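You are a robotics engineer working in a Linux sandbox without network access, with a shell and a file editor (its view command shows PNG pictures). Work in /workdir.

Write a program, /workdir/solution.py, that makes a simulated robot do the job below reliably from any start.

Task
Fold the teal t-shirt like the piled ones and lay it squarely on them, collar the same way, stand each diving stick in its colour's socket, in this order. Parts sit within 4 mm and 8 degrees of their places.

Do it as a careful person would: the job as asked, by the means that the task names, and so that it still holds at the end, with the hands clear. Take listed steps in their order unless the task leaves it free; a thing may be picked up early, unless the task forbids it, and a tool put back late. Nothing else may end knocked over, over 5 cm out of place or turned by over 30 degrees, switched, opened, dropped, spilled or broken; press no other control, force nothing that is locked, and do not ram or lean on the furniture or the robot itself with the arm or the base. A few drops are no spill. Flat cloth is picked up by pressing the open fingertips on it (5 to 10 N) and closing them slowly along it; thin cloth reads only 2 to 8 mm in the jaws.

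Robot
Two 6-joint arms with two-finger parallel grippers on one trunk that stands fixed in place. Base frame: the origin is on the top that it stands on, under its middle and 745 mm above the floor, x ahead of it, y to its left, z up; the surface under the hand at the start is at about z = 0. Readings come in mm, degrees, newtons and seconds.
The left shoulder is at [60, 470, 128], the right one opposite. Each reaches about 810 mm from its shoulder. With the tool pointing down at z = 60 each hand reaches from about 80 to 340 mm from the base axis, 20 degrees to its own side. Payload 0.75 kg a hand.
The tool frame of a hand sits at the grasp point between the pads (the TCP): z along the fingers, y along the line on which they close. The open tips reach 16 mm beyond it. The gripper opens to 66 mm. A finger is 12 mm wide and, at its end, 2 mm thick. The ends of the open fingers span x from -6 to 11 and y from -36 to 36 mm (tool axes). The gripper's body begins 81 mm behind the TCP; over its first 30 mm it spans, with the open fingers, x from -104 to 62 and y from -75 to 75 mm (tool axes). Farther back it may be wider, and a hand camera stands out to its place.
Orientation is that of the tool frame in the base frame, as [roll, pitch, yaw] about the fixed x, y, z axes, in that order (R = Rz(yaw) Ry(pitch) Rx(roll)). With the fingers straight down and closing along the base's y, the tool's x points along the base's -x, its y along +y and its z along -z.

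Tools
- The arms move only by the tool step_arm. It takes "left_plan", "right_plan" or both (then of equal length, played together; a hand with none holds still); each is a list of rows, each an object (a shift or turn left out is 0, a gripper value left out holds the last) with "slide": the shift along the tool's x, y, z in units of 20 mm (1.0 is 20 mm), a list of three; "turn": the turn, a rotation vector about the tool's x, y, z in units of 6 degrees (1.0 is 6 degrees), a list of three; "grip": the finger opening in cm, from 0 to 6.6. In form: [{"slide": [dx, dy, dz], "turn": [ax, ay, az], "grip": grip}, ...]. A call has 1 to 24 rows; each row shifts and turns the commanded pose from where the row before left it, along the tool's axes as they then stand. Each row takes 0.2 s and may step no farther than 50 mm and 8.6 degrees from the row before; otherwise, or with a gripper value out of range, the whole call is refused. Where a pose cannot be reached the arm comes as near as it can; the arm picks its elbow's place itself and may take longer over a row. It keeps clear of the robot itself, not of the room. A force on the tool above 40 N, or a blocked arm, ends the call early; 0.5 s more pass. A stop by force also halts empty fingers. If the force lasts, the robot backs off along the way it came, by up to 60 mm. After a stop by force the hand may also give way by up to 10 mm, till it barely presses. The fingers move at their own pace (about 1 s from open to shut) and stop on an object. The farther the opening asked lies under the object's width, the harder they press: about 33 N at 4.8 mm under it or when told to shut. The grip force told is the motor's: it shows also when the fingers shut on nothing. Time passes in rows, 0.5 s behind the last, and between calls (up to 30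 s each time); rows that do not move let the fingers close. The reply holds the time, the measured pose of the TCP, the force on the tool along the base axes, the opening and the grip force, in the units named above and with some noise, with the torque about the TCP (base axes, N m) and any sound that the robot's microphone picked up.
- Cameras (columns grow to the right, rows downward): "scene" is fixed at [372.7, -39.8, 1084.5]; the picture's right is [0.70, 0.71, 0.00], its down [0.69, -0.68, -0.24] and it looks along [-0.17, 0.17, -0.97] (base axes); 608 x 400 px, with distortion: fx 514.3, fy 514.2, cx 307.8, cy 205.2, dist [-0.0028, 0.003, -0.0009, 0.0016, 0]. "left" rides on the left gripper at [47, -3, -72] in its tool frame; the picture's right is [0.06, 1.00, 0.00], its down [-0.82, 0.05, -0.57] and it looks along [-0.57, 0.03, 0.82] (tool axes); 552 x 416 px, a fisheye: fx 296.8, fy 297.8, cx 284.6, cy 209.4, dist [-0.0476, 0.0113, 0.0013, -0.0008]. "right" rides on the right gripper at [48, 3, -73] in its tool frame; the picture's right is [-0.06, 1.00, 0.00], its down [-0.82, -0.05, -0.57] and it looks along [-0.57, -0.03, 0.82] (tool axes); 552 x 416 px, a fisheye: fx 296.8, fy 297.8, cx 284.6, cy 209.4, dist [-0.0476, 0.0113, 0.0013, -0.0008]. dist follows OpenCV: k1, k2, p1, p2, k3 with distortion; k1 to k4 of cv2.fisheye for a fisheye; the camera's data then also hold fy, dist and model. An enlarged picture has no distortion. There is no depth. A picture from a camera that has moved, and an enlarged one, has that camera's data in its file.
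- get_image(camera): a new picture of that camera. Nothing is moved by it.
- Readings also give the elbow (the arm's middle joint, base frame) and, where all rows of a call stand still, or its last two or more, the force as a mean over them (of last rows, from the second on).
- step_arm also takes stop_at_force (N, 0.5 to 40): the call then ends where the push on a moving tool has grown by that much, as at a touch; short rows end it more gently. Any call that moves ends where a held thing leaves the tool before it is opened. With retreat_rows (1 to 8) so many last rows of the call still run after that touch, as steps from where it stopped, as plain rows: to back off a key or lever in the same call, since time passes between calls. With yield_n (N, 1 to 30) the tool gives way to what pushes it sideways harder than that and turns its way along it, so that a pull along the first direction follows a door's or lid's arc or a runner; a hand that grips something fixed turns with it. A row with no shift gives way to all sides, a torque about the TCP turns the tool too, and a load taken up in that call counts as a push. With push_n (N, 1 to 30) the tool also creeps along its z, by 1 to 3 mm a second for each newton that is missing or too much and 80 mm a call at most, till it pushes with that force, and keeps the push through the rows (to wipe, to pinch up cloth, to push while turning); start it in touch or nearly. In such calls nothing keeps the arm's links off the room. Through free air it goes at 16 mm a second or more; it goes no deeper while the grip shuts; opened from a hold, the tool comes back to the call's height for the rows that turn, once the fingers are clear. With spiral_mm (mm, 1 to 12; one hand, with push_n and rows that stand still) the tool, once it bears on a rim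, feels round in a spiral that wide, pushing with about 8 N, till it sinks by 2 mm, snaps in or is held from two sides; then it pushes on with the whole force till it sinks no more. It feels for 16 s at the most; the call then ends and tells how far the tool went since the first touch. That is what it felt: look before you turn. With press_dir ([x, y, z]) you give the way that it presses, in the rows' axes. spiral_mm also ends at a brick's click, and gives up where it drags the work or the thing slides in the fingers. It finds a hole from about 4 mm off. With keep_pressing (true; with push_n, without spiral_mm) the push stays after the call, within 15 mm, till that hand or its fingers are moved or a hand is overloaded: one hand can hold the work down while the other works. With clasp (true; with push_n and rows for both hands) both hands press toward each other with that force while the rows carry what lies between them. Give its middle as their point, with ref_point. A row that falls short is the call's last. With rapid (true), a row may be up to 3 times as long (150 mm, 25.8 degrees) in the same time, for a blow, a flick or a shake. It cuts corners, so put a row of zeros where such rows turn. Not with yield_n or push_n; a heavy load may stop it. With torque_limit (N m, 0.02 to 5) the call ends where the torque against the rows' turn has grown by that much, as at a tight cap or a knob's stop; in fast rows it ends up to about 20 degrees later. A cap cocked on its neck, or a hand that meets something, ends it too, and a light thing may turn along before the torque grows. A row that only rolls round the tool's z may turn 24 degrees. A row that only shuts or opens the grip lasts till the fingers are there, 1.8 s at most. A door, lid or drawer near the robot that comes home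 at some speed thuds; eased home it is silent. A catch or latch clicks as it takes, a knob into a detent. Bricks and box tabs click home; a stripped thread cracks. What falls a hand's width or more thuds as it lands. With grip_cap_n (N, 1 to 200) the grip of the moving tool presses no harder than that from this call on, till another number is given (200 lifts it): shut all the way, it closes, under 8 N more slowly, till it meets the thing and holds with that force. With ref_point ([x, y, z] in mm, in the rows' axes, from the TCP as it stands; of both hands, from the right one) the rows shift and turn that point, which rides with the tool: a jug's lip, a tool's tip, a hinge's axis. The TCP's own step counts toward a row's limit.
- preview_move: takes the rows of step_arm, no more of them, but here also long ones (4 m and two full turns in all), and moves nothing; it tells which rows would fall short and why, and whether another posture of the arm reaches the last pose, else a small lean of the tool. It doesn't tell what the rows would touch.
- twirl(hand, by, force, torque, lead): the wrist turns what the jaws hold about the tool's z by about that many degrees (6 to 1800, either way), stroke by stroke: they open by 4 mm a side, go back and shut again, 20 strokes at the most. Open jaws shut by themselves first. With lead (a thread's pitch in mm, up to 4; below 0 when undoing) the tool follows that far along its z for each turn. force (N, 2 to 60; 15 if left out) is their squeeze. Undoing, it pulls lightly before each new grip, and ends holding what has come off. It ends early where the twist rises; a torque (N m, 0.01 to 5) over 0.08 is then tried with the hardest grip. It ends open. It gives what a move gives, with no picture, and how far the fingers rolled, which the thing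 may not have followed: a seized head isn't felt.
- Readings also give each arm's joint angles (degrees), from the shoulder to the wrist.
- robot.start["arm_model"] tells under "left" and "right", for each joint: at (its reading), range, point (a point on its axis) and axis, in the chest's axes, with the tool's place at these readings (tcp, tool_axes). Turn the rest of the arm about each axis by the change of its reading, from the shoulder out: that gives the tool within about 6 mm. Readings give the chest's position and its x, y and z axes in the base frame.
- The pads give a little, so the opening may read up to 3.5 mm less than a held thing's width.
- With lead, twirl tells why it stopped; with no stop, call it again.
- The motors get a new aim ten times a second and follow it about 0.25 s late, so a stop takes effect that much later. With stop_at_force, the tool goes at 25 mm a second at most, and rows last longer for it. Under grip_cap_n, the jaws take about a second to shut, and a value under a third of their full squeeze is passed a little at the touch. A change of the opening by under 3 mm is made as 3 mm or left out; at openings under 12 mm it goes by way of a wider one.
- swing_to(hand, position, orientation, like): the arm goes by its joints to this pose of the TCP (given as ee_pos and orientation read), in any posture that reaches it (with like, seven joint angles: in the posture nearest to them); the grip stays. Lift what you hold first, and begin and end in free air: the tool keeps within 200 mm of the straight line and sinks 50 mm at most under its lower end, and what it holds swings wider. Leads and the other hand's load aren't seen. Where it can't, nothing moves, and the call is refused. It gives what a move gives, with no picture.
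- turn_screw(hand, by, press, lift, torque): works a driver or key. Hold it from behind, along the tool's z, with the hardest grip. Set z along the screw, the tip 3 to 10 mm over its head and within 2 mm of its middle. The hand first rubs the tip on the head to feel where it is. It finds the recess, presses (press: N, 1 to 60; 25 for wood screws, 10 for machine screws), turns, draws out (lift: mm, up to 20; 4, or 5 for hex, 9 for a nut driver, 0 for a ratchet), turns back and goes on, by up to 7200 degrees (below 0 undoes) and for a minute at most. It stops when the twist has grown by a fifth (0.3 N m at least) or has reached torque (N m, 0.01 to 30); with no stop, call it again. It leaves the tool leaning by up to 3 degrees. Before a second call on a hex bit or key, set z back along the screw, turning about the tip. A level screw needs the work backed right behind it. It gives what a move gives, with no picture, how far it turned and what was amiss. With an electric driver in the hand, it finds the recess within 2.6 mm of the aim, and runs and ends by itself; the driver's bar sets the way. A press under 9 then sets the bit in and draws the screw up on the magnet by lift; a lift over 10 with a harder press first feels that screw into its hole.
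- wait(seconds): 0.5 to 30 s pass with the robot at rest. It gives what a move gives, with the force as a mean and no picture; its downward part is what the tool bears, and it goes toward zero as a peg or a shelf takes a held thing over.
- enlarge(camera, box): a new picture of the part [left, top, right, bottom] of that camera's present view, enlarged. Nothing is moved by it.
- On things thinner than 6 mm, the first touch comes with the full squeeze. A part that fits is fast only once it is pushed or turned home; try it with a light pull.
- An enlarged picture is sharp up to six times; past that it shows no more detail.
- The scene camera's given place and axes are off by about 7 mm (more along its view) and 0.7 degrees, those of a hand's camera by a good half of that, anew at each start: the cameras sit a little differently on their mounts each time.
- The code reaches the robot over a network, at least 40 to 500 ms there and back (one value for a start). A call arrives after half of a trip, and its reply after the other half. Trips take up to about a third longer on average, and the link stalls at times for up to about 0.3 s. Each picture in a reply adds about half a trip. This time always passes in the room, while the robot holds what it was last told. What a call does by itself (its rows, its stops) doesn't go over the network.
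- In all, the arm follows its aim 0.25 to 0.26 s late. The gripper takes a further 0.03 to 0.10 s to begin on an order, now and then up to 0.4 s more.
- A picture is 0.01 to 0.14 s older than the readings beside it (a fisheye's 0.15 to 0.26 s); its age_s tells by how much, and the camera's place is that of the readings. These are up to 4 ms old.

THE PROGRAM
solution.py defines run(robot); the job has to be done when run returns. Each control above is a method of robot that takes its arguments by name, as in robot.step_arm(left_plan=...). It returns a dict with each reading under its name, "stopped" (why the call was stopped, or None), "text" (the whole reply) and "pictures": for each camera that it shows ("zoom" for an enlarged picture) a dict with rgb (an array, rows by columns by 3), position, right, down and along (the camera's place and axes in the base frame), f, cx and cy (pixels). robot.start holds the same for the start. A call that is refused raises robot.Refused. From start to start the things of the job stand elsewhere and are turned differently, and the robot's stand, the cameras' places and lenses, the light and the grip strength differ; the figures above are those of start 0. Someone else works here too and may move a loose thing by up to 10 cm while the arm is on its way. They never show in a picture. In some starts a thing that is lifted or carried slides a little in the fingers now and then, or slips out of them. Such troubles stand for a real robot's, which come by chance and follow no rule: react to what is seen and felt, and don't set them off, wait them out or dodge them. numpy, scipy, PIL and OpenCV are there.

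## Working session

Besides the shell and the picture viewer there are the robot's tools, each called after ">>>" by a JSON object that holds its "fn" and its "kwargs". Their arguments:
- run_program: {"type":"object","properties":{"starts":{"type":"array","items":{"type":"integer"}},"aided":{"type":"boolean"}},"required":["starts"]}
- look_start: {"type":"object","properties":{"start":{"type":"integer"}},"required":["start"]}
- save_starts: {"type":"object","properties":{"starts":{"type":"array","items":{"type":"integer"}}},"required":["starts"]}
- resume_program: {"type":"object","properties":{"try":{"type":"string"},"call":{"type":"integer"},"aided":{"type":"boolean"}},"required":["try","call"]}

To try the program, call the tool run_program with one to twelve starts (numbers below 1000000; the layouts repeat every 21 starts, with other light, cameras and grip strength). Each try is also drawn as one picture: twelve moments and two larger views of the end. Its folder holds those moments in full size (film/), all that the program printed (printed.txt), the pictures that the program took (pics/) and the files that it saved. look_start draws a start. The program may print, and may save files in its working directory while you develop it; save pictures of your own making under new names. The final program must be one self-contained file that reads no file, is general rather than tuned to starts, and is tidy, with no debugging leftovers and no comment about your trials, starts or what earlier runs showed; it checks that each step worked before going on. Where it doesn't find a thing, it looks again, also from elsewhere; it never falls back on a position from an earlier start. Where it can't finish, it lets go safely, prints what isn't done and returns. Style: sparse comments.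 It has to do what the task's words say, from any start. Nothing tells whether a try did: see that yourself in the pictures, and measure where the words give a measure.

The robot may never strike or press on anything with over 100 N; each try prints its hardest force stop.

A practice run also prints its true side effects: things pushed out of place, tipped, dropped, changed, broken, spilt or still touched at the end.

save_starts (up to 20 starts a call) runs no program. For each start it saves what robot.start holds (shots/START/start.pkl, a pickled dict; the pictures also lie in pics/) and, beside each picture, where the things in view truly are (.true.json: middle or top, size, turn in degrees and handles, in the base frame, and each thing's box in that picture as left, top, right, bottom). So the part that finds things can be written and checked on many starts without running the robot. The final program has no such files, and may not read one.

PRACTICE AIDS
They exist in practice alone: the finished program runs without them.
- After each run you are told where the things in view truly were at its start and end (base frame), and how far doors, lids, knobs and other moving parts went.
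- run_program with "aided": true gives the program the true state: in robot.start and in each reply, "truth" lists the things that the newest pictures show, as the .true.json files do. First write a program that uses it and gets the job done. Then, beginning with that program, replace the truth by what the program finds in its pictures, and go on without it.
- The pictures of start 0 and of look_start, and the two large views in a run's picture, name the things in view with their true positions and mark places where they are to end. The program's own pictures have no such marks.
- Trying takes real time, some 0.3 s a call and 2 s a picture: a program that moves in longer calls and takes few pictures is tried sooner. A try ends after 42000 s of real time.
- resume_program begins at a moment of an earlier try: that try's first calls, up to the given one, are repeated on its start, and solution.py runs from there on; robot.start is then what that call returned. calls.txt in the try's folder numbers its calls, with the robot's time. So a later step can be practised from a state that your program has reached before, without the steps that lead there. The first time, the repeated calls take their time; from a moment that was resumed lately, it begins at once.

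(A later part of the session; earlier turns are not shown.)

```bash
cd /workdir/dev; cat src/a_core.py
```

```text
"""Fold the teal t-shirt onto the pile, then stand the diving sticks in their sockets.

Lengths are in mm, angles in degrees, places in the robot's base frame.
"""
import itertools

import cv2
import numpy as np
from scipy.ndimage import map_coordinates
from scipy.optimize import least_squares
from scipy.spatial.distance import cdist
from scipy.spatial.transform import Rotation
import os, pickle, time  #D


class Trouble(Exception):
    """A step that could not be carried out."""


# ---------------------------------------------------------------- geometry

def vec(*v):
    return np.array(v[0] if len(v) == 1 else v, float)


UP = vec(0, 0, 1)
TOOL = vec([[0, 0, 1], [0, 1, 0], [-1, 0, 0]])
TIP = 16.0
norm = np.linalg.norm


def unit(v):
    return vec(v) / (norm(v) + 1e-12)


def at(p, z):
    return vec(p[0], p[1], z)


def heading(v):
    return np.degrees(np.arctan2(v[1], v[0]))


def bearing(angle):
    return vec(np.cos(np.radians(angle)), np.sin(np.radians(angle)))


def left_of(v):
    return vec(-v[1], v[0])


def wrap(angle, period=360):
    return (angle + period / 2) % period - period / 2


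def spin(axis, angle):
    c, s = np.cos(np.radians(angle)), np.sin(np.radians(angle))
    if axis == "x":
        return np.array([[1, 0, 0], [0, c, -s], [0, s, c]])
    if axis == "y":
        return np.array([[c, 0, s], [0, 1, 0], [-s, 0, c]])
    return np.array([[c, -s, 0], [s, c, 0], [0, 0, 1]])


def turned(rotvec):
    return cv2.Rodrigues(np.radians(rotvec))[0]


def turn_between(a, b):
    """Rotation vector from frame a to frame b, in the axes of a."""
    return np.degrees(cv2.Rodrigues(a.T @ b)[0].ravel())


def aim(azimuth, dip, roll=0.0):
    """Tool frame pointing to an azimuth and below level; at roll 0 the camera is underneath."""
    return spin("z", azimuth) @ spin("y", dip) @ spin("x", roll) @ TOOL


def blend(a, b, t):
    return a[0] + (b[0] - a[0]) * t, a[1] @ turned(turn_between(a[1], b[1]) * t)


def along_path(poses, t):
    i = min(int(t * (len(poses) - 1)), len(poses) - 2)
    return blend(poses[i], poses[i + 1], t * (len(poses) - 1) - i)


def by_tips(tips, frame):
    return vec(tips) - frame[:, 2] * TIP, frame


def tips_of(pose):
    return pose[0] + pose[1][:, 2] * TIP


class Frame:
    """A place and a direction on the table; s runs along the direction and w to its left."""

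    def __init__(self, origin, angle):
        self.origin, self.angle = vec(origin[:2]), float(angle)
        self.axes = vec(bearing(angle), bearing(angle + 90))

    def place(self, s, w):
        return self.origin + vec(s, w) @ self.axes

    def places(self, points):
        return self.origin + vec(points) @ self.axes

    def local(self, points):
        return (vec(points)[..., :2] - self.origin) @ self.axes.T


# ---------------------------------------------------------------- arms

def clearance(pose, points, opening):
    """Least distance of the points from the gripper's body and fingers."""
    x, y, z = ((points - pose[0]) @ pose[1]).T
    y, back = np.abs(y), np.clip(-z + TIP, 0, 97) / 97
    body = np.maximum.reduce([-104 - x, x - 62, y - 75, z + 81, -260 - z])
    camera = np.maximum.reduce([np.abs(x - 47) - 18, y - 20, np.abs(z + 76) - 16])
    fingers = np.maximum.reduce([np.abs(x - 2) - 9 - 16 * back, y - opening / 2 - 3 - 40 * back,
                                 opening / 2 - 8 - y, z - TIP, -81 - z])
    return min(body.min(), camera.min(), fingers.min() + 8)


HULL = vec([(x, y, z) for z in (-81, -125) for x in (-104, -50, 5, 62) for y in (-75, -38, 0, 38, 75)
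            if x in (-104, 62) or abs(y) == 75]
           + [(x * i + 2, y * j, z) for x, y, z in ((10, 32, -20), (15, 50, -55), (50, 50, -200))
              for i in (1, -1) for j in (1, -1)] + [(65, 20, -64), (65, -20, -64)])


def hull_of(places, frames):
    return places[..., None, :] + HULL @ np.swapaxes(frames, -1, -2)


class Arm:
    """Kinematics of one arm. `error` holds its joint offsets and its camera's mounting error."""

    UPPER, FORE, HAND, BEND = 305.9, 300.0, 199.7, 11.3
    LOW = vec(-172, -101, 6, -172, -101, -172)
    HIGH = vec(172, 67, 174, 172, 122, 172)
    LEEWAY = sorted(itertools.product(range(-60, 61, 4), range(-80, 81, 10)), key=lambda o: abs(o[0]) + abs(o[1]))

    def __init__(self, name, start):
        self.name = name
        self.shoulder = vec(start["chest position"]) + start["arm_model"][name]["point"][1]
        self.mirror = np.diag([1.0, -1.0 if name == "left" else 1.0, 1.0])
        self.error = np.zeros(12)

    def forward(self, q):
        base, lean = spin("z", q[0]), np.radians(q[1] + self.BEND)
        fore = base @ spin("y", q[1] + q[2] - 90)
        frame = fore @ spin("x", q[3]) @ spin("y", q[4]) @ spin("x", q[5]) @ TOOL
        p = base @ vec(np.sin(lean), 0, np.cos(lean)) * self.UPPER
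        p += fore[:, 0] * self.FORE + frame[:, 2] * self.HAND
        return self.shoulder + self.mirror @ p, self.mirror @ frame @ self.mirror

    def solve(self, places, frames):
        """Joint angles of stacked poses with the wrist bent either way, and which of these are in range."""
        frames = self.mirror @ frames @ self.mirror
        x, y, z = ((places - self.shoulder) @ self.mirror - frames[..., 2] * self.HAND).T
        r, waist = np.hypot(x, y), np.arctan2(y, x)
        d = np.hypot(r, z)
        lean = np.arctan2(r, z) - np.arccos(np.clip(
            (self.UPPER ** 2 + d * d - self.FORE ** 2) / (2 * self.UPPER * d), -1, 1))
        rise = np.arctan2(z - self.UPPER * np.cos(lean), r - self.UPPER * np.sin(lean))
        cw, sw, cr, sr = np.cos(waist), np.sin(waist), np.cos(rise), np.sin(rise)
        fore = vec([[cw * cr, sw * cr, sr], [-sw, cw, 0 * r], [-cw * sr, -sw * sr, cr]]).transpose(2, 0, 1)
        m = (fore @ frames @ TOOL.T).transpose(1, 2, 0)
        lean -= np.radians(self.BEND)
        q = np.degrees([[waist, lean, np.pi / 2 - lean - rise, np.arctan2(s * m[1, 0], -s * m[2, 0]),
                         s * np.arccos(np.clip(m[0, 0], -1, 1)), np.arctan2(s * m[0, 1], s * m[0, 2])]
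                        for s in (1, -1)]).transpose(0, 2, 1)
        return q, ((q >= self.LOW) & (q <= self.HIGH)).all(2) & (110 < d) & (d < self.UPPER + self.FORE - 9) & (r > 60)

    def inverse(self, pose, near=np.zeros(6)):
        q, ok = self.solve(pose[0][None], pose[1][None])
        return min(q[ok], key=lambda q: np.abs(q - near)[3:] @ [2, 1, 1], default=None)

    def shifted(self, pose, q, offsets):
        """A pose that rides on the tool at joint angles q, once these are changed by offsets."""
        (p0, f0), (p1, f1) = self.forward(q), self.forward(q + offsets)
        return p1 + f1 @ f0.T @ (pose[0] - p0), f1 @ f0.T @ pose[1]

    def toward(self, p):
        return heading(vec(p[:2]) - self.shoulder[:2])

    def distance(self, p):
        return norm(vec(p[:2]) - self.shoulder[:2])

    def comfortable(self, places, frames):
        """Joint angles of stacked poses, and which of them leave some room at every joint."""
        q, ok = self.solve(places, frames)
        plain = np.abs(q[..., 3]).argmin(0), np.arange(len(places))
        q, ok = q[plain], ok[plain]
        _, _, elbow, roll, bend, twist = np.abs(q).T
        return q, ok & (elbow < 166) & (bend < 118) & (twist < 160) & ((bend > 18) | (roll < 8))

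    def room(self, places, frames):
        """How far the hand and the forearm keep from the mast, and the hand from the arm's own foot."""
        hull = hull_of(places, frames)
        mast = norm(hull[..., :2], axis=-1) - np.where(hull[..., 2] < 130, 48, 22)
        foot = norm(hull[..., :2] - self.shoulder[:2], axis=-1) - np.where(hull[..., 2] < 200, 62, 0)
        tips, body = ((places + frames[..., 2] * z - at(self.shoulder, 0))[..., None, :] for z in (TIP, -100))
        spare = np.minimum(norm(body[..., :2], axis=-1) - 170 - np.minimum(norm((tips - body)[..., :2], axis=-1) / 2, 27),
                           norm(tips[..., :2], axis=-1) - 145)
        low = 8 + 2 * spare + 3 * np.maximum(body[..., 2] - 155, 0)
        wrist = (places - frames[..., 2] * self.HAND - self.shoulder)[..., None, :2]
        forearm = norm(self.shoulder[:2] + wrist * np.linspace(0.6, 1, 11)[:, None], axis=-1) - 60
        return np.concatenate([mast, foot, low, forearm], -1).min(-1)

    def easy(self, pose, room=40):
        q, ok = self.comfortable(pose[0][None], pose[1][None])
        return ok[0] and q[0, 0] < 88 and self.room(*pose) > room

    def reaches(self, pose):
        out = at(bearing(self.toward(pose[0])), 0)
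        return self.inverse((pose[0] - out * 10, pose[1])) is not None and self.room(pose[0] + out * 10, pose[1]) > 0

    def nearest(self, pose, near):
        """The pose itself or, out of reach, one that leans and shifts as little as it must; and its joints."""
        out = at(bearing(self.toward(pose[0])), 0)
        for lean, shift in self.LEEWAY:
            option = pose[0] + out * shift, turned(np.cross(UP, out) * lean) @ pose[1]
            q = self.inverse(option, near)
            if q is not None:
                return option, q
        raise Trouble(f"the {self.name} hand cannot reach {pose[0].round()}")

    def route(self, q, start, end):
        """Poses from start to end: straight where the joints and the mast allow it, else in a bow or by the joints."""
        steps = np.linspace(0, 1, int(4 + norm(end[0] - start[0]) / 20 + norm(turn_between(start[1], end[1])) / 5))[1:]
        places, frames = (vec(part) for part in zip(*(blend(start, end, t) for t in steps)))
        needed = min(30, self.room(*start) - 4, self.room(*end) - 4)
        for bow in (0, 50, 100, 150):
            bowed = places + np.outer(np.sin(steps * np.pi), (bow, 0, 0))
            if self.room(bowed, frames).min() < needed:
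                continue
            now = q
            for i, (options, ok) in enumerate(zip(*(np.swapaxes(a, 0, 1) for a in self.solve(bowed, frames)))):
                step = min(options[ok], key=lambda o: np.abs(o - now).max(), default=None)
                if step is not None and (np.abs(step - now).max() < 30 or max(abs(now[4]), abs(step[4])) < 12):
                    now = step
                elif i > 1:
                    break
            else:
                return list(zip(bowed, frames)), now
        goal = self.nearest(end, q)[1]
        return [self.forward(q + (goal - q) * t) for t in np.linspace(0, 1, 31)[1:]], goal


# ---------------------------------------------------------------- pictures

WOOD = vec(155, 125, 90)
COLOURS = {  # hue range, least saturation
    "pink": (315, 352, 0.33), "red": (354, 373, 0.55), "yellow": (38, 62, 0.60),
    "green": (85, 145, 0.33), "blue": (215, 245, 0.35), "purple": (255, 300, 0.35),
    "teal": (160, 208, 0.27),
}
FINGER = vec([3, 30, 19], [12, 30, 19], [12, 38, 19], [18, 80, -45], [-20, 85, -81], [-20, 33, -65], [-8, 30, 0])


class Grid:
    """A top view's raster: rows run along x, columns along y."""

    def __init__(self, low, high, step):
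        self.low, self.step = vec(low[:2]), step
        self.xy = np.stack(np.meshgrid(np.arange(low[0], high[0], step), np.arange(low[1], high[1], step),
                                       indexing="ij"), -1)
        self.shape = self.xy.shape[:2]

    def places(self, pixels):
        return self.low + vec(pixels).reshape(-1, 2)[:, ::-1] * self.step

    def pixels(self, places):
        return (((vec(places)[..., :2] - self.low) / self.step)[..., ::-1]).round().astype(np.int32)

    def fill(self, polygon):
        return cv2.fillPoly(np.zeros(self.shape, np.uint8), [self.pixels(polygon)], 1) > 0

    def disc(self, diameter):
        return cv2.getStructuringElement(cv2.MORPH_ELLIPSE, (int(diameter / self.step) | 1,) * 2)

    def outlines(self, mask):
        found = cv2.findContours(mask.astype(np.uint8), cv2.RETR_EXTERNAL, cv2.CHAIN_APPROX_NONE)[0]
        return [self.places(c) for c in sorted(found, key=cv2.contourArea, reverse=True)]


class View:
    """A hand camera's picture, with the fingers masked out."""

    def __init__(self, picture, arm, q, tool, opening=66):
        self.picture, self.arm, self.q = picture, arm, q
        self.given = vec(picture["position"]), np.column_stack([picture[k] for k in ("right", "down", "along")])
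        self.clear = np.zeros(picture["rgb"].shape[:2], np.uint8)
        cv2.circle(self.clear, (round(picture["cx"]), round(picture["cy"])), round(picture["f"]), 1, -1)
        self.clear[[0, -1]] = self.clear[:, [0, -1]] = 0
        edge = np.vstack([np.linspace(a, b, 8) for a, b in zip(FINGER, np.roll(FINGER, -1, 0))])
        edge[:, 1] -= (66 - opening) / 2
        for side in (1, -1):
            outline = self.pixels(tool[0] + (edge * [1, side, 1]) @ tool[1].T, self.given)
            cv2.fillPoly(self.clear, [outline.round().astype(np.int32)], 0)
        self.rgb = picture["rgb"].astype(np.float32)

    def pose(self, error=None):
        error = self.arm.error if error is None else error
        p, frame = self.arm.shifted(self.given, self.q, error[:6])
        return p + frame @ error[6:9], frame @ turned(error[9:])

    def pixels(self, points, pose=None):
        p, frame = pose or self.pose()
        x, y, z = ((vec(points).reshape(-1, 3) - p) @ frame).T
        r = np.hypot(x, y) + 1e-9
        angle = np.minimum(np.arctan2(r, z), 1.7)
        scale = angle * np.polyval([*self.picture["dist"][3::-1], 1], angle ** 2) / r
        return np.column_stack([x * scale * self.picture["f"] + self.picture["cx"],
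                                y * scale * self.picture["fy"] + self.picture["cy"]])

    def sample(self, points):
        """The colours seen at a raster of places, and which of them are in sight."""
        uv = self.pixels(points).astype(np.float32).reshape(*points.shape[:2], 2)
        return (cv2.remap(self.rgb, uv, None, cv2.INTER_LINEAR),
                cv2.remap(self.clear, uv, None, cv2.INTER_NEAREST) > 0)

    def top(self, grid, z):
        return self.sample(np.dstack([grid.xy, np.full(grid.shape, z)]))

    def balance(self, gain):
        """White-balance on the table's wood, or with the given gain where little of it shows."""
        rgb, seen = self.top(Grid((120, -700), (500, 600), 10), 0)
        hue, saturation, value = cv2.cvtColor(rgb, cv2.COLOR_RGB2HSV).transpose(2, 0, 1)
        wood = seen & (np.abs(hue - 32) < 12) & (np.abs(saturation - 0.42) < 0.2) & (value > 20) & (value < 250)
        if wood.sum() > 300:
            gain = WOOD / np.median(rgb[wood], 0)
        self.rgb = (self.rgb * gain).astype(np.float32)
        return gain


def coloured(rgb, name, strictness=1.0):
    hue, saturation, value = cv2.cvtColor(rgb, cv2.COLOR_RGB2HSV).transpose(2, 0, 1)
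    low, high, least = COLOURS[name]
    return ((hue - low) % 360 < high - low) & (saturation > least * strictness) & (value > 22)


def tidy(mask, grid, specks, gaps):
    mask = cv2.morphologyEx(mask.astype(np.uint8), cv2.MORPH_OPEN, grid.disc(specks))
    return cv2.morphologyEx(mask, cv2.MORPH_CLOSE, grid.disc(gaps)) > 0


def measure(outline):
    """Middle, long direction, length, width and area of an outline's convex hull."""
    hull = cv2.convexHull(outline.astype(np.float32))
    m = cv2.moments(hull)
    if m["m00"] < 1:
        return outline[0], vec(1, 0), 0.0, 0.0, 0.0
    along = bearing(heading((m["mu20"] - m["mu02"], 2 * m["mu11"])) / 2)
    return (vec(m["m10"], m["m01"]) / m["m00"], along, np.ptp(outline @ along),
            np.ptp(outline @ left_of(along)), m["m00"])


# ---------------------------------------------------------------- robot

class Rig:
    """Moves the hands and takes pictures. Poses are true ones, corrected by the arms' calibration."""

    def __init__(self, robot):
        self.robot, self.last = robot, robot.start
        self.arms = {name: Arm(name, robot.start) for name in ("left", "right")}
        self.gain = {name: np.ones(3) for name in self.arms}
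        self.calls, self.t0, self.truth = 0, time.time(), {t['name']: t for t in robot.start.get('truth', [])}  #D

    def log(self, *a):  #D
        with open('log.txt', 'a') as f:  #D
            print(f'[{self.calls} t={self.last["t"]} r={time.time() - self.t0:.0f}]', *[np.round(x, 1).tolist() if isinstance(x, (np.ndarray, float)) else x for x in a], file=f)  #D

    def state(self, tag, hands=('left', 'right')):  #D
        self.log(tag, *[f"{h[0]}:{tips_of(self.pose(h)).round().astype(int).tolist()} F{self.force(h).round().astype(int).tolist()} w{self.width(h)} g{self.last[h + '_grasp_force']}" for h in hands], (self.last['stopped'] or '')[:200])  #D

    def joints(self, hand):
        return np.delete(vec(self.last[hand + "_joint angles"]), 2)

    def read_pose(self, hand):
        roll, pitch, yaw = self.last[hand + "_orientation"]
        return vec(self.last[hand + "_ee_pos"]), spin("z", yaw) @ spin("y", pitch) @ spin("x", roll)

    def pose(self, hand):
        arm = self.arms[hand]
        return arm.shifted(self.read_pose(hand), self.joints(hand), arm.error[:6])

    def tips(self, hand):
        return tips_of(self.pose(hand))

    def width(self, hand):
        return self.last[hand + "_width"]

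    def force(self, hand):
        return vec(self.last[hand + "_contact_force"])

    def step(self, plans, **options):
        """Play rows; tells whether they ran to their end."""
        for i in range(0, len(next(iter(plans.values()))), 24):
            self.last = self.robot.step_arm(**{h + "_plan": rows[i:i + 24] for h, rows in plans.items()}, **options)
            self.calls += 1  #D
            self.truth.update({t['name']: t for t in self.last.get('truth', [])})  #D
            if self.last["stopped"]:
                self.state('STOP', plans)  #D
                return False
        return True

    def move(self, left=None, right=None, stride=47, rest=0, **options):
        """Take each hand through its waypoints (place, frame[, opening]); both keep in step."""
        ways = {h: w if isinstance(w, list) else [w] for h, w in (("left", left), ("right", right)) if w is not None}
        if not ways:
            return True
        for hand in ways:
            self.unlock(hand)
        start, tracks, openings, share = {h: self.read_pose(h) for h in ways}, {}, {}, np.linspace(0, 1, 25)[1:]
        for hand, points in ways.items():
            arm, q, track = self.arms[hand], self.joints(hand), [start[hand]]
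            for point in points:
                end, goal = arm.nearest(point[:2], q)
                if norm(end[0] - point[0]) + norm(turn_between(end[1], point[1])) > 5: self.log('   nudged', hand, point[0], end[0], norm(turn_between(end[1], point[1])))  #D
                path, q = arm.route(q, track[-1], arm.shifted(end, goal, -arm.error[:6]))
                track += [along_path(track[-1:] + path, t) for t in share]
            tracks[hand], openings[hand] = track, [point[2:] for point in points]
        cost = np.max([[max(norm(a[0] - b[0]) / stride, norm(turn_between(a[1], b[1])) / 8.0, 1e-5)
                        for a, b in zip(track, track[1:])] for track in tracks.values()], 0)
        spent = np.r_[0, np.cumsum(cost)]
        times = np.interp(np.linspace(0, spent[-1], int(spent[-1]) + 2)[1:], spent, np.linspace(0, 1, len(spent)))
        plans = {}
        for hand, track in tracks.items():
            poses = [start[hand]] + [along_path(track, t) for t in times]
            plans[hand] = [row(a[1].T @ (b[0] - a[0]), turn_between(a[1], b[1]),
                               *openings[hand][int(t * len(openings[hand]) - 1e-6)])
                           for a, b, t in zip(poses, poses[1:], times)] + [row()] * rest
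        return self.step(plans, **options)

    def unlock(self, hand):
        """An elbow that has snapped straight only comes free in a move by the joints."""
        arm, q = self.arms[hand], self.joints(hand)
        if q[2] < arm.BEND - 3:
            self.log('UNLOCK', hand, q)  #D
            q[1:3] = q[1] - 35, 55
            place, frame = arm.forward(q)
            self.last = self.robot.swing_to(hand=hand, position=place.tolist(), like=np.insert(q, 2, 0).tolist(),
                                            orientation=Rotation.from_matrix(frame).as_euler("xyz", True).tolist())

    def settle(self, tolerance, tries, **goals):
        """Make up for the joints' sag and friction."""
        for _ in range(tries):
            off = {h: goal[:2] for h, goal in goals.items() if norm(self.pose(h)[0] - goal[0]) > tolerance}
            if not off or not self.move(**off):
                break

    def grip(self, hands, opening, rows=3):
        return self.step({h: [row(opening=opening)] * rows for h in hands})

    def look(self, hand):
        r = self.robot.get_image(camera=hand)  #D
        self.calls += 1  #D
        self.truth.update({t['name']: t for t in r.get('truth', [])})  #D
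        picture = r["pictures"][hand]  #D
        picture = self.robot.get_image(camera=hand)["pictures"][hand]  #F
        view = View(picture, self.arms[hand], self.joints(hand), self.read_pose(hand), self.width(hand))
        self.gain[hand] = view.balance(self.gain[hand])
        pickle.dump((picture, hand, self.joints(hand), self.read_pose(hand), self.arms[hand].error, self.gain[hand], self.truth, self.width(hand)), open(f'v{self.calls:03d}.pkl', 'wb'))  #D
        return view


def row(slide=(0, 0, 0.02), turn=(0, 0, 0), opening=None):
    step = {"slide": [float(x) / 20 for x in slide], "turn": [float(x) / 6 for x in turn]}
    return step if opening is None else {**step, "grip": float(opening) / 10}


def viewing_pose(arm, target, distance, swing=0.0, slant=0.0, roll=0.0):
    """Tool pose that has the target in the part of the picture that the fingers leave free.

    The line of sight leans by slant from the vertical, away from the shoulder turned by swing.
    """
    azimuth = arm.toward(target) + swing
    sight = aim(azimuth, 90 - slant, roll)
    frame = sight @ spin("y", 15)
    return vec(target) - sight[:, 2] * distance - frame @ vec(47, 0, -72), frame
```

```bash
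cd /workdir/dev; cat src/d_cloth.py; cat src/z_main.py
```

```text
# ---------------------------------------------------------------- handling cloth

DIPS = (-10, 5, 20, 30, 38, 44, 50, 56, 62, 70, 80, 90, 100, 110, 125, 140, 155, 170)
LEANS = vec(list(itertools.product(range(-60, 61, 15), DIPS, range(-80, 81, 20))))
LEAN_FRAMES = vec([aim(twist, dip) @ spin("x", side) for twist, dip, side in LEANS])
TRAIL, COMB = 40.0, 35.0
V = dict(first=22, line=68, sleeve=(80, 80), at=(270, 270), back=(0, 0), over=50, lean=35, lip=2, apart=62, hem=34, behind=25)  #D


class Upset(Trouble):
    """The cloth has slipped, or is not where it was seen."""


def off_pile(pile, points):
    s, w = np.moveaxis(pile.local(points), -1, 0)
    return np.maximum(np.abs(s - PILE_LENGTH / 2) - PILE_LENGTH / 2, np.abs(w) - PILE_WIDTH / 2)


class Hands:
    """Pinches cloth, carries it and lets it go. Places are those of the fingertips.

    A grip is a point of the cloth's edge and the direction along which the fingers are to close.
    """

    def __init__(self, rig, pile, refuge, table_end):
        self.rig, self.pile, self.refuge, self.table_end = rig, pile, refuge, table_end

    def spot(self, shirt, edge, depth):
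        """Where to pinch: that far inside the edge, clear of the pile's side and of the table's end."""
        depth = min(depth, shirt.depths.max())
        places, deeper = DESK.xy[shirt.depths >= depth], shirt.depths[shirt.depths >= depth] - depth
        cost = (norm(places - edge, axis=1) + 1.5 * deeper + 120 * (np.abs(off_pile(self.pile, places) - 4) < 18)
                + 60 * (places[:, 0] > self.table_end - 14))
        p = places[(cost < cost.min() + 3) & (norm(places - places[cost.argmin()], axis=1) < 18)].mean(0)
        return at(p, PILE_TOP * (off_pile(self.pile, p) < 0))

    def attitudes(self, hand, path, azimuths, partner=None, last_axis=None, tilt=np.eye(3)):
        """Cost and tool frames of the smoothest clear way along a path that begins with a pinch."""
        arm, steps, total, before = self.rig.arms[hand], [], None, None
        for i, tips in enumerate(path):
            frames = (np.eye(3) if i else tilt) @ spin("z", azimuths[i]) @ LEAN_FRAMES
            places = tips - frames[..., 2] * TIP
            q, ok = arm.comfortable(places, frames)
            hull = hull_of(places, frames)
            gaps = [arm.room(places, frames) - 8, (hull[..., 2] - PILE_TOP * (off_pile(self.pile, hull) < 12)).min(1)]
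            if partner is not None:
                gaps.append((((tips + partner[i]) / 2 - hull) @ unit(partner[i] - tips)).min(1) * 1.5 + 6)
            cost = ((((LEANS - (0, 90, 0)) / (25, 45, 40 if i else 1)) ** 2).sum(1) + 200 * ~ok
                    + 100 * (gaps[0] < 0) + 100 * (gaps[1] < 10) + (np.maximum(22 - vec(gaps), 0) ** 2).sum(0) / 30
                    + np.maximum(42 - q[:, 2], 0) ** 2 / 40)
            if last_axis is not None and i == len(path) - 1:
                cost += 25 * ((frames[..., 2] - last_axis) ** 2).sum(1)
            keep = np.argsort(cost)[:400]
            state = np.c_[q[keep, 3:] / 35, frames[keep].reshape(-1, 9) * 2]
            sums = total[:, None] + cdist(before, state, "sqeuclidean") if i else np.zeros((1, len(keep)))
            steps.append((frames[keep], sums.argmin(0)))
            total, before = sums.min(0) + cost[keep], state
        chosen, k = [], total.argmin()
        for frames, links in reversed(steps):
            chosen.insert(0, frames[k])
            k = links[k]
        return total.min(), chosen

    def gets_at(self, hand, place, closing):
        return min(self.attitudes(hand, [place + UP * 6], [closing + flip])[0] for flip in (90, -90)) < 100

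    def plan(self, shirt, grips, legs, depth, turning, scoop):
        """Cost of a transport, and its legs as poses for each hand; the first of them is the pinch."""
        path, ends = [vec([self.spot(shirt, edge, depth) + UP * (6 + 0.4 * scoop) for edge, _ in grips.values()])], [0, 1]
        for leg in legs:
            for point in vec(leg).reshape(len(leg), -1, 3):
                path += list(np.linspace(path[-1], point, int(norm(point - path[-1], axis=1).max() / 70) + 2)[1:])
            ends.append(len(path))
        path = vec(path)
        path[1:, :, 2] = np.maximum(path[1:, :, 2], (PILE_TOP + 14) * (off_pile(self.pile, path[1:]) < 25))
        line, onward = heading((path[:, 0] - path[:, -1]).T), heading((path[-1] - path[-3])[0])
        last_axis = aim(onward + 180, 90 - TRAIL)[:, 2] if turning else None
        poses, total = {}, 0
        for k, (hand, (_, closing)) in enumerate(grips.items()):
            partner = path[:, 1 - k] if len(grips) > 1 else None
            tilt = turned(np.cross(at(bearing(closing), 0), UP) * scoop)
            cost, frames = min((self.attitudes(hand, path[:, k], closing + flip + line - line[0], partner, last_axis, tilt)
                                for flip in (90, -90)), key=lambda option: option[0])
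            poses[hand], total = [by_tips(p, frame) for p, frame in zip(path[:, k], frames)], total + cost
            self.rig.log('  plan', hand, 'cost', cost, 'far', round(self.rig.arms[hand].distance(path[0, k])), 'dips', [round(np.degrees(np.arcsin(-f[2, 2]))) for f in frames], 'trail', round(np.degrees(np.arcsin(frames[-1][:, 2] @ -at(bearing(onward), 0)))))  #D
        return total, [{hand: poses[hand][i:j] for hand in poses} for i, j in zip(ends, ends[1:])]

    def transport(self, shirt, grips, legs, opening, depth, stride, turning=False, scoop=0.0):
        """Pinch, follow each leg's waypoints (a place for each hand), and let go.

        Where the cloth is turned over, the fingers trail at the end and comb out the pinched edge.
        To take all layers of a thick fold, they lean by the angle scoop, so that one of them gets under it.
        """
        first, *stages = self.plan(shirt, grips, legs, depth, turning, scoop)[1]
        self.pinch(shirt, grips, {hand: poses[0][1] for hand, poses in first.items()}, opening, depth, 5.0 * (scoop > 0))
        for i, stage in enumerate(stages):
            self.carry({h: [(p + UP * 5 * (i == 0), f) for p, f in poses] for h, poses in stage.items()},
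                       stride=stride, rest=3 * (stage is not stages[-1]))
            if turning or stage is stages[-1]:
                self.rig.settle(6, 1, **{hand: poses[-1] for hand, poses in stage.items()})
                self.rig.log('   goal', *[tips_of(p[-1]) for p in stage.values()], 'off', *[self.rig.tips(h) - tips_of(p[-1]) for h, p in stage.items()])  #D
        onward = unit(at(vec(legs[-1][-1]).reshape(-1, 3)[0] - vec(legs[-1][0]).reshape(-1, 3)[0], 0))
        self.release(list(grips), opening * 0.75, onward * COMB * turning)

    def pinch(self, shirt, grips, frames, opening, depth, thickness=0.0):
        rig, seen = self.rig, {}

        def lowered(hand, cloth):
            frame = frames[hand]
            height = 2 + np.abs(frame[2]) @ (9, opening / 2, 0)
            return by_tips(self.spot(cloth, grips[hand][0], depth) + UP * height, frame)

        if not all(rig.arms[hand].reaches(lowered(hand, shirt)) for hand in grips):
            raise Upset("the cloth lies out of reach")
        for hand in sorted(grips, reverse=True):
            p, frame = lowered(hand, shirt)
            rig.move(**{hand: (p - frame[:, 2] * 40 + UP * 45, frame, opening)}, rest=1)
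            seen[hand] = revised(shirt, rig.look(hand), shirt.height)
            rig.log('  hover', hand, 'edge off', seen[hand].depth(grips[hand][0]), 'shift', (lowered(hand, seen[hand])[0] - p)[:2])  #D
            if abs(seen[hand].depth(grips[hand][0])) > 26:
                self.withdraw(list(seen))
                raise Upset("the shirt has been moved")
        empty = list(grips)
        for _ in range(3):
            poses = {hand: lowered(hand, seen[hand]) for hand in empty}
            rig.move(**{h: [(p + at(-50 * frame[2, 1] * frame[:, 1], 25), frame, opening), (p, frame)]
                        for h, (p, frame) in poses.items()})
            if any(norm(rig.pose(h)[0] - p) > 35 for h, (p, _) in poses.items()):
                rig.state('astray', poses)  #D
                break
            for hand, (p, _) in poses.items():
                rig.log('   want', hand, tips_of(poses[hand]), 'at', rig.tips(hand))  #D
                self.close_on(hand, p, opening)
            empty = [hand for hand in empty if not self.holds(hand) or rig.width(hand) < thickness]
            if not empty:
                return
            if not thickness:
                depth, opening = depth + 7, min(opening + 14, 60)
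            thickness = 0.0
            rig.grip(empty, opening, 1)
            rig.move(**{hand: (rig.pose(hand)[0] + UP * 30, frames[hand]) for hand in empty})
        self.release(list(grips), opening)
        raise Upset("the fingers did not take the cloth")

    def close_on(self, hand, goal, opening):
        """Press the open fingertips on the cloth and close them along it."""
        rig = self.rig
        here, frame = rig.pose(hand)
        off = at(goal - here, 0)
        rows = [row(frame.T @ off * min(1, 15 / (norm(off) + 1e-9)))] + [row()] * (4 + int(abs(here[2] - goal[2]) / 6))
        sinking = -frame[2] * abs(frame[2, 1]) * opening / 12
        rows += [row(sinking + ((-1) ** i, 0, 0), opening=opening * i / 4) for i in (3, 2, 1, 0)]
        done = rig.step({hand: rows}, push_n=6, press_dir=(frame.T @ -UP).tolist())
        rig.state('shut', [hand])  #D
        if not done or rig.last[hand + "_grasp_force"] < 3:
            rig.grip([hand], 0, 1)
            rig.state('shut again', [hand])  #D
        for _ in range(2):
            if rig.last[hand + "_grasp_force"] < 6.5 and 0.9 < rig.width(hand) < 5.5:
                rig.step({hand: [row((1, 0, 0), opening=rig.width(hand)), row((-1, 0, 0), opening=0)]})
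                rig.state('shut anew', [hand])  #D

    def holds(self, hand):
        return 0.9 < self.rig.width(hand) < 17

    def carry(self, poses, **options):
        done = self.rig.move(**poses, **options)
        self.rig.state('carried', poses)  #D
        if not done or not all(self.holds(hand) for hand in poses):
            self.put_down(list(poses))
            raise Upset("the shirt slipped out of the fingers")

    def put_down(self, hands):
        """Lay what still hangs from a hand on the free part of the table, with the held corner drawn out."""
        rig, holding = self.rig, [hand for hand in hands if self.holds(hand)][-1:]
        self.release([hand for hand in hands if hand not in holding], 40)
        for hand in holding:
            height, toward = rig.tips(hand)[2], rig.arms[hand].toward(self.refuge)
            if height > 150:
                rig.move(**{h: park(rig, h) for h in hands if h != hand})
                rig.move(**{hand: [by_tips(at(self.refuge + bearing(toward) * ahead, z), aim(toward, dip))
                                   for ahead, z, dip in ((60, height + 60, 25), (20, 160, 40), (-110, 60, 55))]})
            self.release([hand], 40)

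    def release(self, hands, opening, onward=0):
        if hands:
            self.rig.grip(hands, opening, 1)
            self.withdraw(hands, onward)

    def withdraw(self, hands, onward=0):
        away = {}
        for hand in hands:
            p, frame = self.rig.pose(hand)
            if self.rig.arms[hand].room(p + onward, frame) > 0:
                p = p + onward
            back = p - frame[:, 2] * 25 + UP * 25
            away[hand] = [(p, frame), (back, frame), (at(back - frame[:, 2] * 30, max(back[2] + 40, 160)), frame, 66)]
        self.rig.move(**away, stride=32)


# ---------------------------------------------------------------- the job

def stand_clear(rig):
    """Open the fingers and take both hands out of the way."""
    for hand in ("right", "left"):
        p, frame = rig.pose(hand)
        if rig.width(hand) < 30:
            rig.grip([hand], 40, 1)
        rig.move(**{hand: [(at(p, max(p[2], 240)), frame), park(rig, hand)]})


def run(robot):
    rig, marks, shirt = Rig(robot), {}, None
    V.update(VARIANTS.get(int(os.getcwd().split('start')[-1]) % 21, {})); rig.log(V)  #D
    for part in ("t-shirt", "diving sticks"):
        if part != "t-shirt" and time.time() - rig.t0 > 5000: break  #D
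        try:
            marks = marks or calibrate(rig)
            if part == "t-shirt":
                shirt = ShirtJob(rig, marks)
                shirt.run()
            else:
                StickJob(rig, marks, shirt and shirt.pile).run()
        except (Trouble, robot.Refused) as trouble:
            rig.log('TROUBLE', trouble)  #D
            print(f"Not done ({part}): {trouble}")
        except Exception as e:  #D
            import traceback; rig.log(traceback.format_exc()); print('EXC', repr(e)[:100], [(x.name, x.lineno) for x in traceback.extract_tb(e.__traceback__)][-2:])  #D
        stand_clear(rig)
    rig.log('END', [(n, t.get('centre'), t.get('tilt')) for n, t in rig.truth.items()])  #D


VARIANTS = {k: dict(lean=n, over=o, lip=p, apart=a, sleeve=z, at=t, back=b) for k, (n, o, p, a, z, t, b) in {  #D
    0: (35, 50, 2, 62, (80, 80), (262, 282), (0, 0)), 1: (45, 50, 2, 66, (80, 80), (282, 262), (0, 0)),  #D
    3: (35, 56, -4, 62, (80, 80), (262, 262), (15, 0)), 4: (25, 50, -2, 66, (74, 74), (270, 270), (0, 15)),  #D
    5: (45, 56, 2, 56, (74, 74), (262, 282), (0, 0)), 6: (35, 44, 2, 62, (80, 80), (250, 250), (0, 0)),  #D
    7: (1, 56, -10, 62, (80, 80), (282, 282), (25, 25)), 8: (45, 44, 6, 62, (74, 80), (250, 270), (0, 15)),  #D
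    11: (35, 50, 2, 70, (84, 84), (262, 262), (0, 0)), 14: (25, 56, -6, 56, (80, 74), (270, 250), (15, 0)),  #D
    18: (35, 50, 6, 62, (74, 74), (282, 282), (0, 25)), 20: (35, 50, -2, 62, (80, 80), (270, 270), (0, 0))}.items()}  #D
```

```bash
cd /workdir/dev; sed -n 1,215p src/e_shirt.py
```

```text
# ---------------------------------------------------------------- folding the shirt

LENGTH, HALF_WIDTH, DIAGONAL, FLAT_AREA = 428.0, 150.0, 405.0, 112000.0
SLEEVE_FOLD, SLEEVE_AT, HEM_FOLD, CREASE = 80.0, 270.0, 68.0, 208.0
THIN_PINCH, HEM_PINCH, THICK_PINCH = 26.0, 36.0, 46.0
FOLD_CORNER, HEM_ON_SLANT = (215, 70), (124, 251)


def roomiest(margins, xs, ys, angles):
    """The frame whose smallest margins are widest."""
    frames = (Frame((x, y), angle) for x, y, angle in itertools.product(xs, ys, angles))
    best = min(frames, key=lambda frame: np.exp(-np.hstack(margins(frame)) / 15).sum())  #D
    roomiest.margins = np.hstack(margins(best)).round().astype(int).tolist()  #D
    return best  #D
    return min(frames, key=lambda frame: np.exp(-np.hstack(margins(frame)) / 15).sum())  #F


def both(frame, s, w, z):
    """Places for the left and the right hand; s, w and z are each one number or one for each hand."""
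    return [at(frame.place(*p[:2]), p[2]) for p in np.broadcast(s, w, z)]


class ShirtJob:
    """Spreads the shirt on its front, folds its sides and its lower half, and turns it over onto the pile."""

    def __init__(self, rig, marks):
        self.rig, self.left, self.right = rig, rig.arms["left"], rig.arms["right"]
        rig.move(right=park(rig, "right"))
        self.pile = find_pile(rig)
        self.sticks = vec([p[:2] + (0, d) for p in marks.values() for d in (-60, 0, 60)])
        self.look([(330, -430), (330, -200)])
        self.edge = table_edge(self.shirt.views)
        self.lane = roomiest(self.lane_margins, range(90, 240, 10), range(-440, -100, 10), range(0, 31, 3))
        rig.log('lane', self.lane.origin, self.lane.angle, 'edge', self.edge, roomiest.margins)  #D
        self.bed = roomiest(self.bed_margins, range(360, 480, 10), range(-180, -40, 10), range(70, 91, 5))
        rig.log('bed', self.bed.origin, self.bed.angle, roomiest.margins)  #D
        self.slant = roomiest(self.slant_margins, range(200, 440, 15), range(-560, -300, 15), range(40, 81, 5))
        rig.log('slant', self.slant.origin, self.slant.angle, roomiest.margins)  #D
        self.hands = Hands(rig, self.pile, self.lane.place(270, 40), self.edge)
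        self.lead, self.hem_corner, self.draws = None, None, 0

    def spare_reach(self, points):
        """How much farther the left hand could pinch; beside the pile it has to stay steep to clear it."""
        ways = vec(points).reshape(-1, 2) - self.left.shoulder[:2]
        distances = norm(ways, axis=1)
        camera = self.left.shoulder[:2] + ways * (1 - 112 / distances)[:, None]
        return np.where(off_pile(self.pile, camera) < 20, 708, 746) - distances

    def spare_for_two(self, body):
        """How much reach the left hand has left when it helps to fold the hem up to the shoulders."""
        return self.spare_reach(body.place(16, 58))[0], 768 - self.left.distance(body.place(385, 58))

    def in_reach(self, places, reach):
        """Places for both hands, shifted as far as the left one needs."""
        way = self.left.shoulder - places[0]
        return places + at(unit(way[:2]), 0) * max(norm(way[:2]) - np.sqrt(reach ** 2 - way[2] ** 2), 0)

    def lane_margins(self, lane):
        """The lane is where the shirt is folded: it starts in the middle of the hem and runs toward the collar."""
        corners = self.pile.places([(s, w) for s in (0, PILE_LENGTH) for w in (-PILE_WIDTH / 2, PILE_WIDTH / 2)])
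        return (self.spare_reach(lane.places([(18, 139), FOLD_CORNER])) + (0, 30), vec(self.spare_for_two(lane)) + 12,
                (norm(lane.places([(5, -140), (5, -100), (5, -60)]) - self.right.shoulder[:2], axis=1).min() - 150) * 2,
                self.edge + vec(5, 30) - lane.places([(410, -60), (320, -230)])[:, 0],
                lane.local(corners)[:, 1].min() - HALF_WIDTH + 5,
                lane.local(self.sticks)[:, 1].min() - HALF_WIDTH,
                off_pile(self.pile, lane.places([(230, 195), (320, 230)])).min() / 2 + 45,
                660 - self.right.distance(lane.place(300, 220)),
                lane.place(20, 132)[0] - 85)

    def bed_margins(self, bed):
        """The bed is where the heap is drawn out into a long bundle: it starts at the bundle's head."""
        head, tail = bed.places([(0, 0), (-410, 0)])
        return (self.spare_reach(head) + 10, off_pile(self.pile, head) - 20, norm(self.sticks - head, axis=1).min() - 25,
                self.edge - 130 - tail[0], self.edge - 50 - head[0], 45 - abs(head[0] - 380) / 5, 30 - head[1] / 10,
                bed.angle / 2)

    def slant_margins(self, slant):
        """The slant is where the shirt is laid by its diagonal: from a corner of the hem to a point of the neck."""
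        neck, hem, hanging, sleeve, tail = slant.places([(DIAGONAL, 0), HEM_ON_SLANT, (0, 265), (420, 170), (-20, 0)])
        return (self.spare_reach([neck, hem]) - (-5, 15), off_pile(self.pile, [neck, hem]) - (25, 45),
                norm(hanging) - 160, hem[0] - 92, self.right.distance(hanging) - 130, self.edge - 15 - neck[0],
                norm(self.sticks - neck, axis=1).min() - 30, off_pile(self.pile, sleeve) / 4 + 40,
                55 - abs(slant.angle - 26 - self.lane.angle) / 2, self.right.distance(tail) - 155)

    def look(self, spots=None):
        rig, aside = self.rig, (vec(250, 330, 280), aim(-40, 90), 66)
        if norm(rig.pose("left")[0] - aside[0]) > 40:
            rig.move(left=aside)
        spots = self.lane.places([(60, 20), (300, 110), (280, -130)]) if spots is None else spots
        relief = 5 + PILE_TOP * (off_pile(self.pile, DESK.xy) < -6)
        self.shirt = survey(rig, "right", spots, pick_shirt, relief, [(300, 0), (300, -620), (250, 200), (450, -300)])
        if self.shirt is None:
            raise Trouble("the teal t-shirt was not found")
        t = rig.truth.get('teal t-shirt')  #D
        if t: rig.log('   TRUE', vec(t['own_corners']).astype(int).tolist(), t['neck'], {k: v for k, v in t.items() if k not in ('own_corners', 'neck', 'name', 'corners', 'centre', 'box')})  #D
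        return self.look_at_pile() if off_pile(self.pile, self.shirt.outline).max() < 60 else self.shirt

    def look_at_pile(self):
        self.rig.move(right=park(self.rig, "right"))
        spot = self.pile.place(PILE_LENGTH / 2, 0)
        self.shirt = survey(self.rig, "left", [spot], pick_shirt, PILE_TOP + 14) or self.shirt
        self.rig.move(left=(vec(250, 330, 280), aim(-40, 90), 66))
        return self.shirt

    def corners_toward(self, frame, way):
        """The shirt's left and right corner at its near (-1) or far (1) end."""
        return [self.shirt.farthest(vec(way, side) @ frame.axes) for side in (1, -1)]

    def neck_point(self, collar):
        """The point of the neck from which the shirt comes to lie on its front."""
        self.draws = 0
        return collar.place(0, -NECK_POINT if face_up(self.shirt) else NECK_POINT)

    def draw_out(self):
        """Hang the shirt from a corner and lay it down lengthwise."""
        hands, shirt, bed = self.hands, self.shirt, self.bed
        collar = find_collar(shirt, 110, 2.7)
        lead, self.lead = self.lead if collar is None else self.neck_point(collar), None
        if lead is not None and abs(shirt.depth(lead)) < 35:
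            peak = shirt.farthest(unit(lead - shirt.middle), norm(shirt.outline - lead, axis=1) < 45)
        else:
            peak = find_peak(shirt)
        out, tail = heading(peak - shirt.middle), bed.place(-410, 0)
        options = [hands.attitudes("right", [hands.spot(shirt, peak, 19) + UP * 6], [out + flip]) for flip in (0, 180)]
        frame = options[int(options[0][0] > options[1][0] + 8)][1][0]
        self.rig.log('DRAW OUT', peak, out, 'lead', lead, 'collar', find_collar.best, [round(o[0]) for o in options])  #D
        hands.pinch(shirt, {"right": (peak, out + 90)}, {"right": frame}, 55, 19)
        toward = self.right.toward(tail)
        hands.carry({"right": [(at(peak, 200), frame), (at(tail, 500), aim(toward, 10))]}, rest=2)
        hands.carry({"right": [(at(tail, 430), aim(toward, 20)), (at(bed.place(-80, 0), 90), aim(bed.angle - 55, 55)),
                               (at(bed.origin, 30), aim(bed.angle - 45, 65))]}, stride=40)
        hands.release(["right"], 45)
        self.draws, self.lead = self.draws + 1, bed.place(20, 0)
        self.look(bed.places([(-100, 0), (-310, 0)]))

    def lay_by_diagonal(self):
        """Hang the bundle between its ends and lay it down sideways, which brings out the hem."""
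        shirt = self.shirt
        head = shirt.farthest(bearing(self.bed.angle))
        tail = shirt.farthest(bearing(heading(shirt.middle - head) + 36))
        ends = vec([self.hands.spot(shirt, p, 14) for p in (head, tail)])
        span, across = min(norm(ends[0] - ends[1]) - 6, DIAGONAL + 10), heading(head - tail) + 90
        self.rig.log('DIAGONAL', head, tail, span)  #D
        spanned = lambda w, z: both(self.slant, (span, 0), w, z)
        self.hands.transport(shirt, {"left": (head, across), "right": (tail, across)},
                             [[ends + UP * 130, spanned(200, 330), spanned(265, 330)],
                              [spanned(265, 280), spanned(0, 25)]], 38, 14, 40)
        # Should the hem not show, the same end gets a second chance; after that the ends take turns.
        self.lead, self.hem_corner = self.slant.place(span + 15 if self.draws == 1 else -15, 0), self.slant.place(-15, 0)
        self.look(self.slant.places([(100, 130), (320, 90)]))

    def lay_by_hem(self, hem):
        """Hang the shirt from the corners of its hem and lay it down in the lane."""
        along, depth = heading(hem[0] - hem[1]) - 90, THIN_PINCH / 2 - 2
        half = np.clip(norm(hem[0] - hem[1]) / 2 - depth, 128, 139)
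        start = vec([at(self.shirt.inset(p, depth) + bearing(along) * 25, 90) for p in hem])
        self.rig.log('HEM', hem[0], hem[1], norm(hem[0] - hem[1]), 'half', half)  #D
        spanned = lambda s, z: self.in_reach(both(self.lane, s, (half, -half), z), 792)
        lifting = [spanned(s, z) for s, z in ((200, 300), (320, 430), (430, 445), (500, 430))]
        laying = [spanned(s, z) for s, z in ((500, 290), (420, 230), (80, 50), (18, 22))]
        self.hands.transport(self.shirt, {"left": (hem[0], along), "right": (hem[1], along)},
                             [[start] + lifting, laying], THIN_PINCH, depth, 40)
        self.lead = None
        self.look()

    def fetch(self, corner):
        """The right hand draws the shirt along, so that the left one can get at a corner."""
        places = DESK.xy[::4, ::4].reshape(-1, 2)
        handy = (self.spare_reach(places) > 15) & (places[:, 0] > 105) & (np.abs(off_pile(self.pile, places) - 10) > 38)
        ways = places[handy] - corner
        way = ways[np.argmin(np.abs(norm(ways, axis=1) - 25))]
        edge = corner
        while self.shirt.depth(edge + unit(way) * 20) > 0:
            edge = edge + unit(way) * 10
        to = self.hands.spot(self.shirt, edge, 14)[:2] + unit(way) * min(norm(way) + 18, 130)
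        self.rig.log('FETCH', corner, way, 'by', edge)  #D
        level = PILE_TOP * (off_pile(self.pile, to) < 0)
        self.hands.transport(self.shirt, {"right": (edge, heading(way) + 90)},
                             [[at(edge, level + 22), at(to, level + 24), at(to, level + 18)]], 36, 14, 30)
        self.look()

    def flat_frame(self, hem, skew):
        """The frame of a shirt that lies spread out, with the neck's points at s = LENGTH; else None."""
        middle, square = (hem[0] + hem[1]) / 2, heading(hem[0] - hem[1]) - 90
        collar = find_collar(self.shirt, 150, 4.6, Frame(middle + bearing(square) * (LENGTH - 10), square), 75, 18)
        self.rig.log('collar', collar and (collar.origin, collar.angle, norm(collar.origin - middle), heading(collar.origin - middle)), find_collar.best, 'square', square, 'area', self.shirt.area)  #D
        if collar is None or self.shirt.area < FLAT_AREA or norm(collar.origin - middle) < LENGTH - 48:
            return None
        axis = heading(collar.origin - middle)
        if (max(abs(wrap(a - axis)) for a in (square, collar.angle)) > skew
                or abs(Frame(middle, axis).local(self.shirt.middle)[1]) > 26):
            return None
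        angle = axis + wrap(collar.angle - axis) / 3
        return Frame(collar.origin - bearing(angle) * LENGTH, angle)

    def spread(self):
        """Returns the frame of the shirt once it lies flat on its front."""
        drapes = fetches = 0
        for _ in range(16):
            hem, self.hem_corner = find_hem(self.shirt, self.lane, self.hem_corner), None
            if drapes and self.shirt.area > FLAT_AREA:
                hem = self.corners_toward(self.lane, -1)
            body = hem and self.flat_frame(hem, 11 + 3 * drapes)
            if body: self.rig.log('  body', body.origin, body.angle, 'reach', self.spare_reach(body.place(*FOLD_CORNER)), self.spare_for_two(body), 'face up', face_up(self.shirt))  #D
            if body and face_up(self.shirt):
                hem, self.lead = None, self.neck_point(Frame(body.place(LENGTH, 0), body.angle))
            elif body and self.spare_reach(body.place(*FOLD_CORNER))[0] > -75:
                return body
            elif drapes and not body:
                collar = find_collar(self.shirt, 110, 4.2)
                self.rig.log('  any collar', collar and (collar.origin, collar.angle), find_collar.best)  #D
                if collar is not None and abs(wrap(collar.angle - self.lane.angle)) > 60:
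                    hem, self.lead = None, self.neck_point(collar)
```

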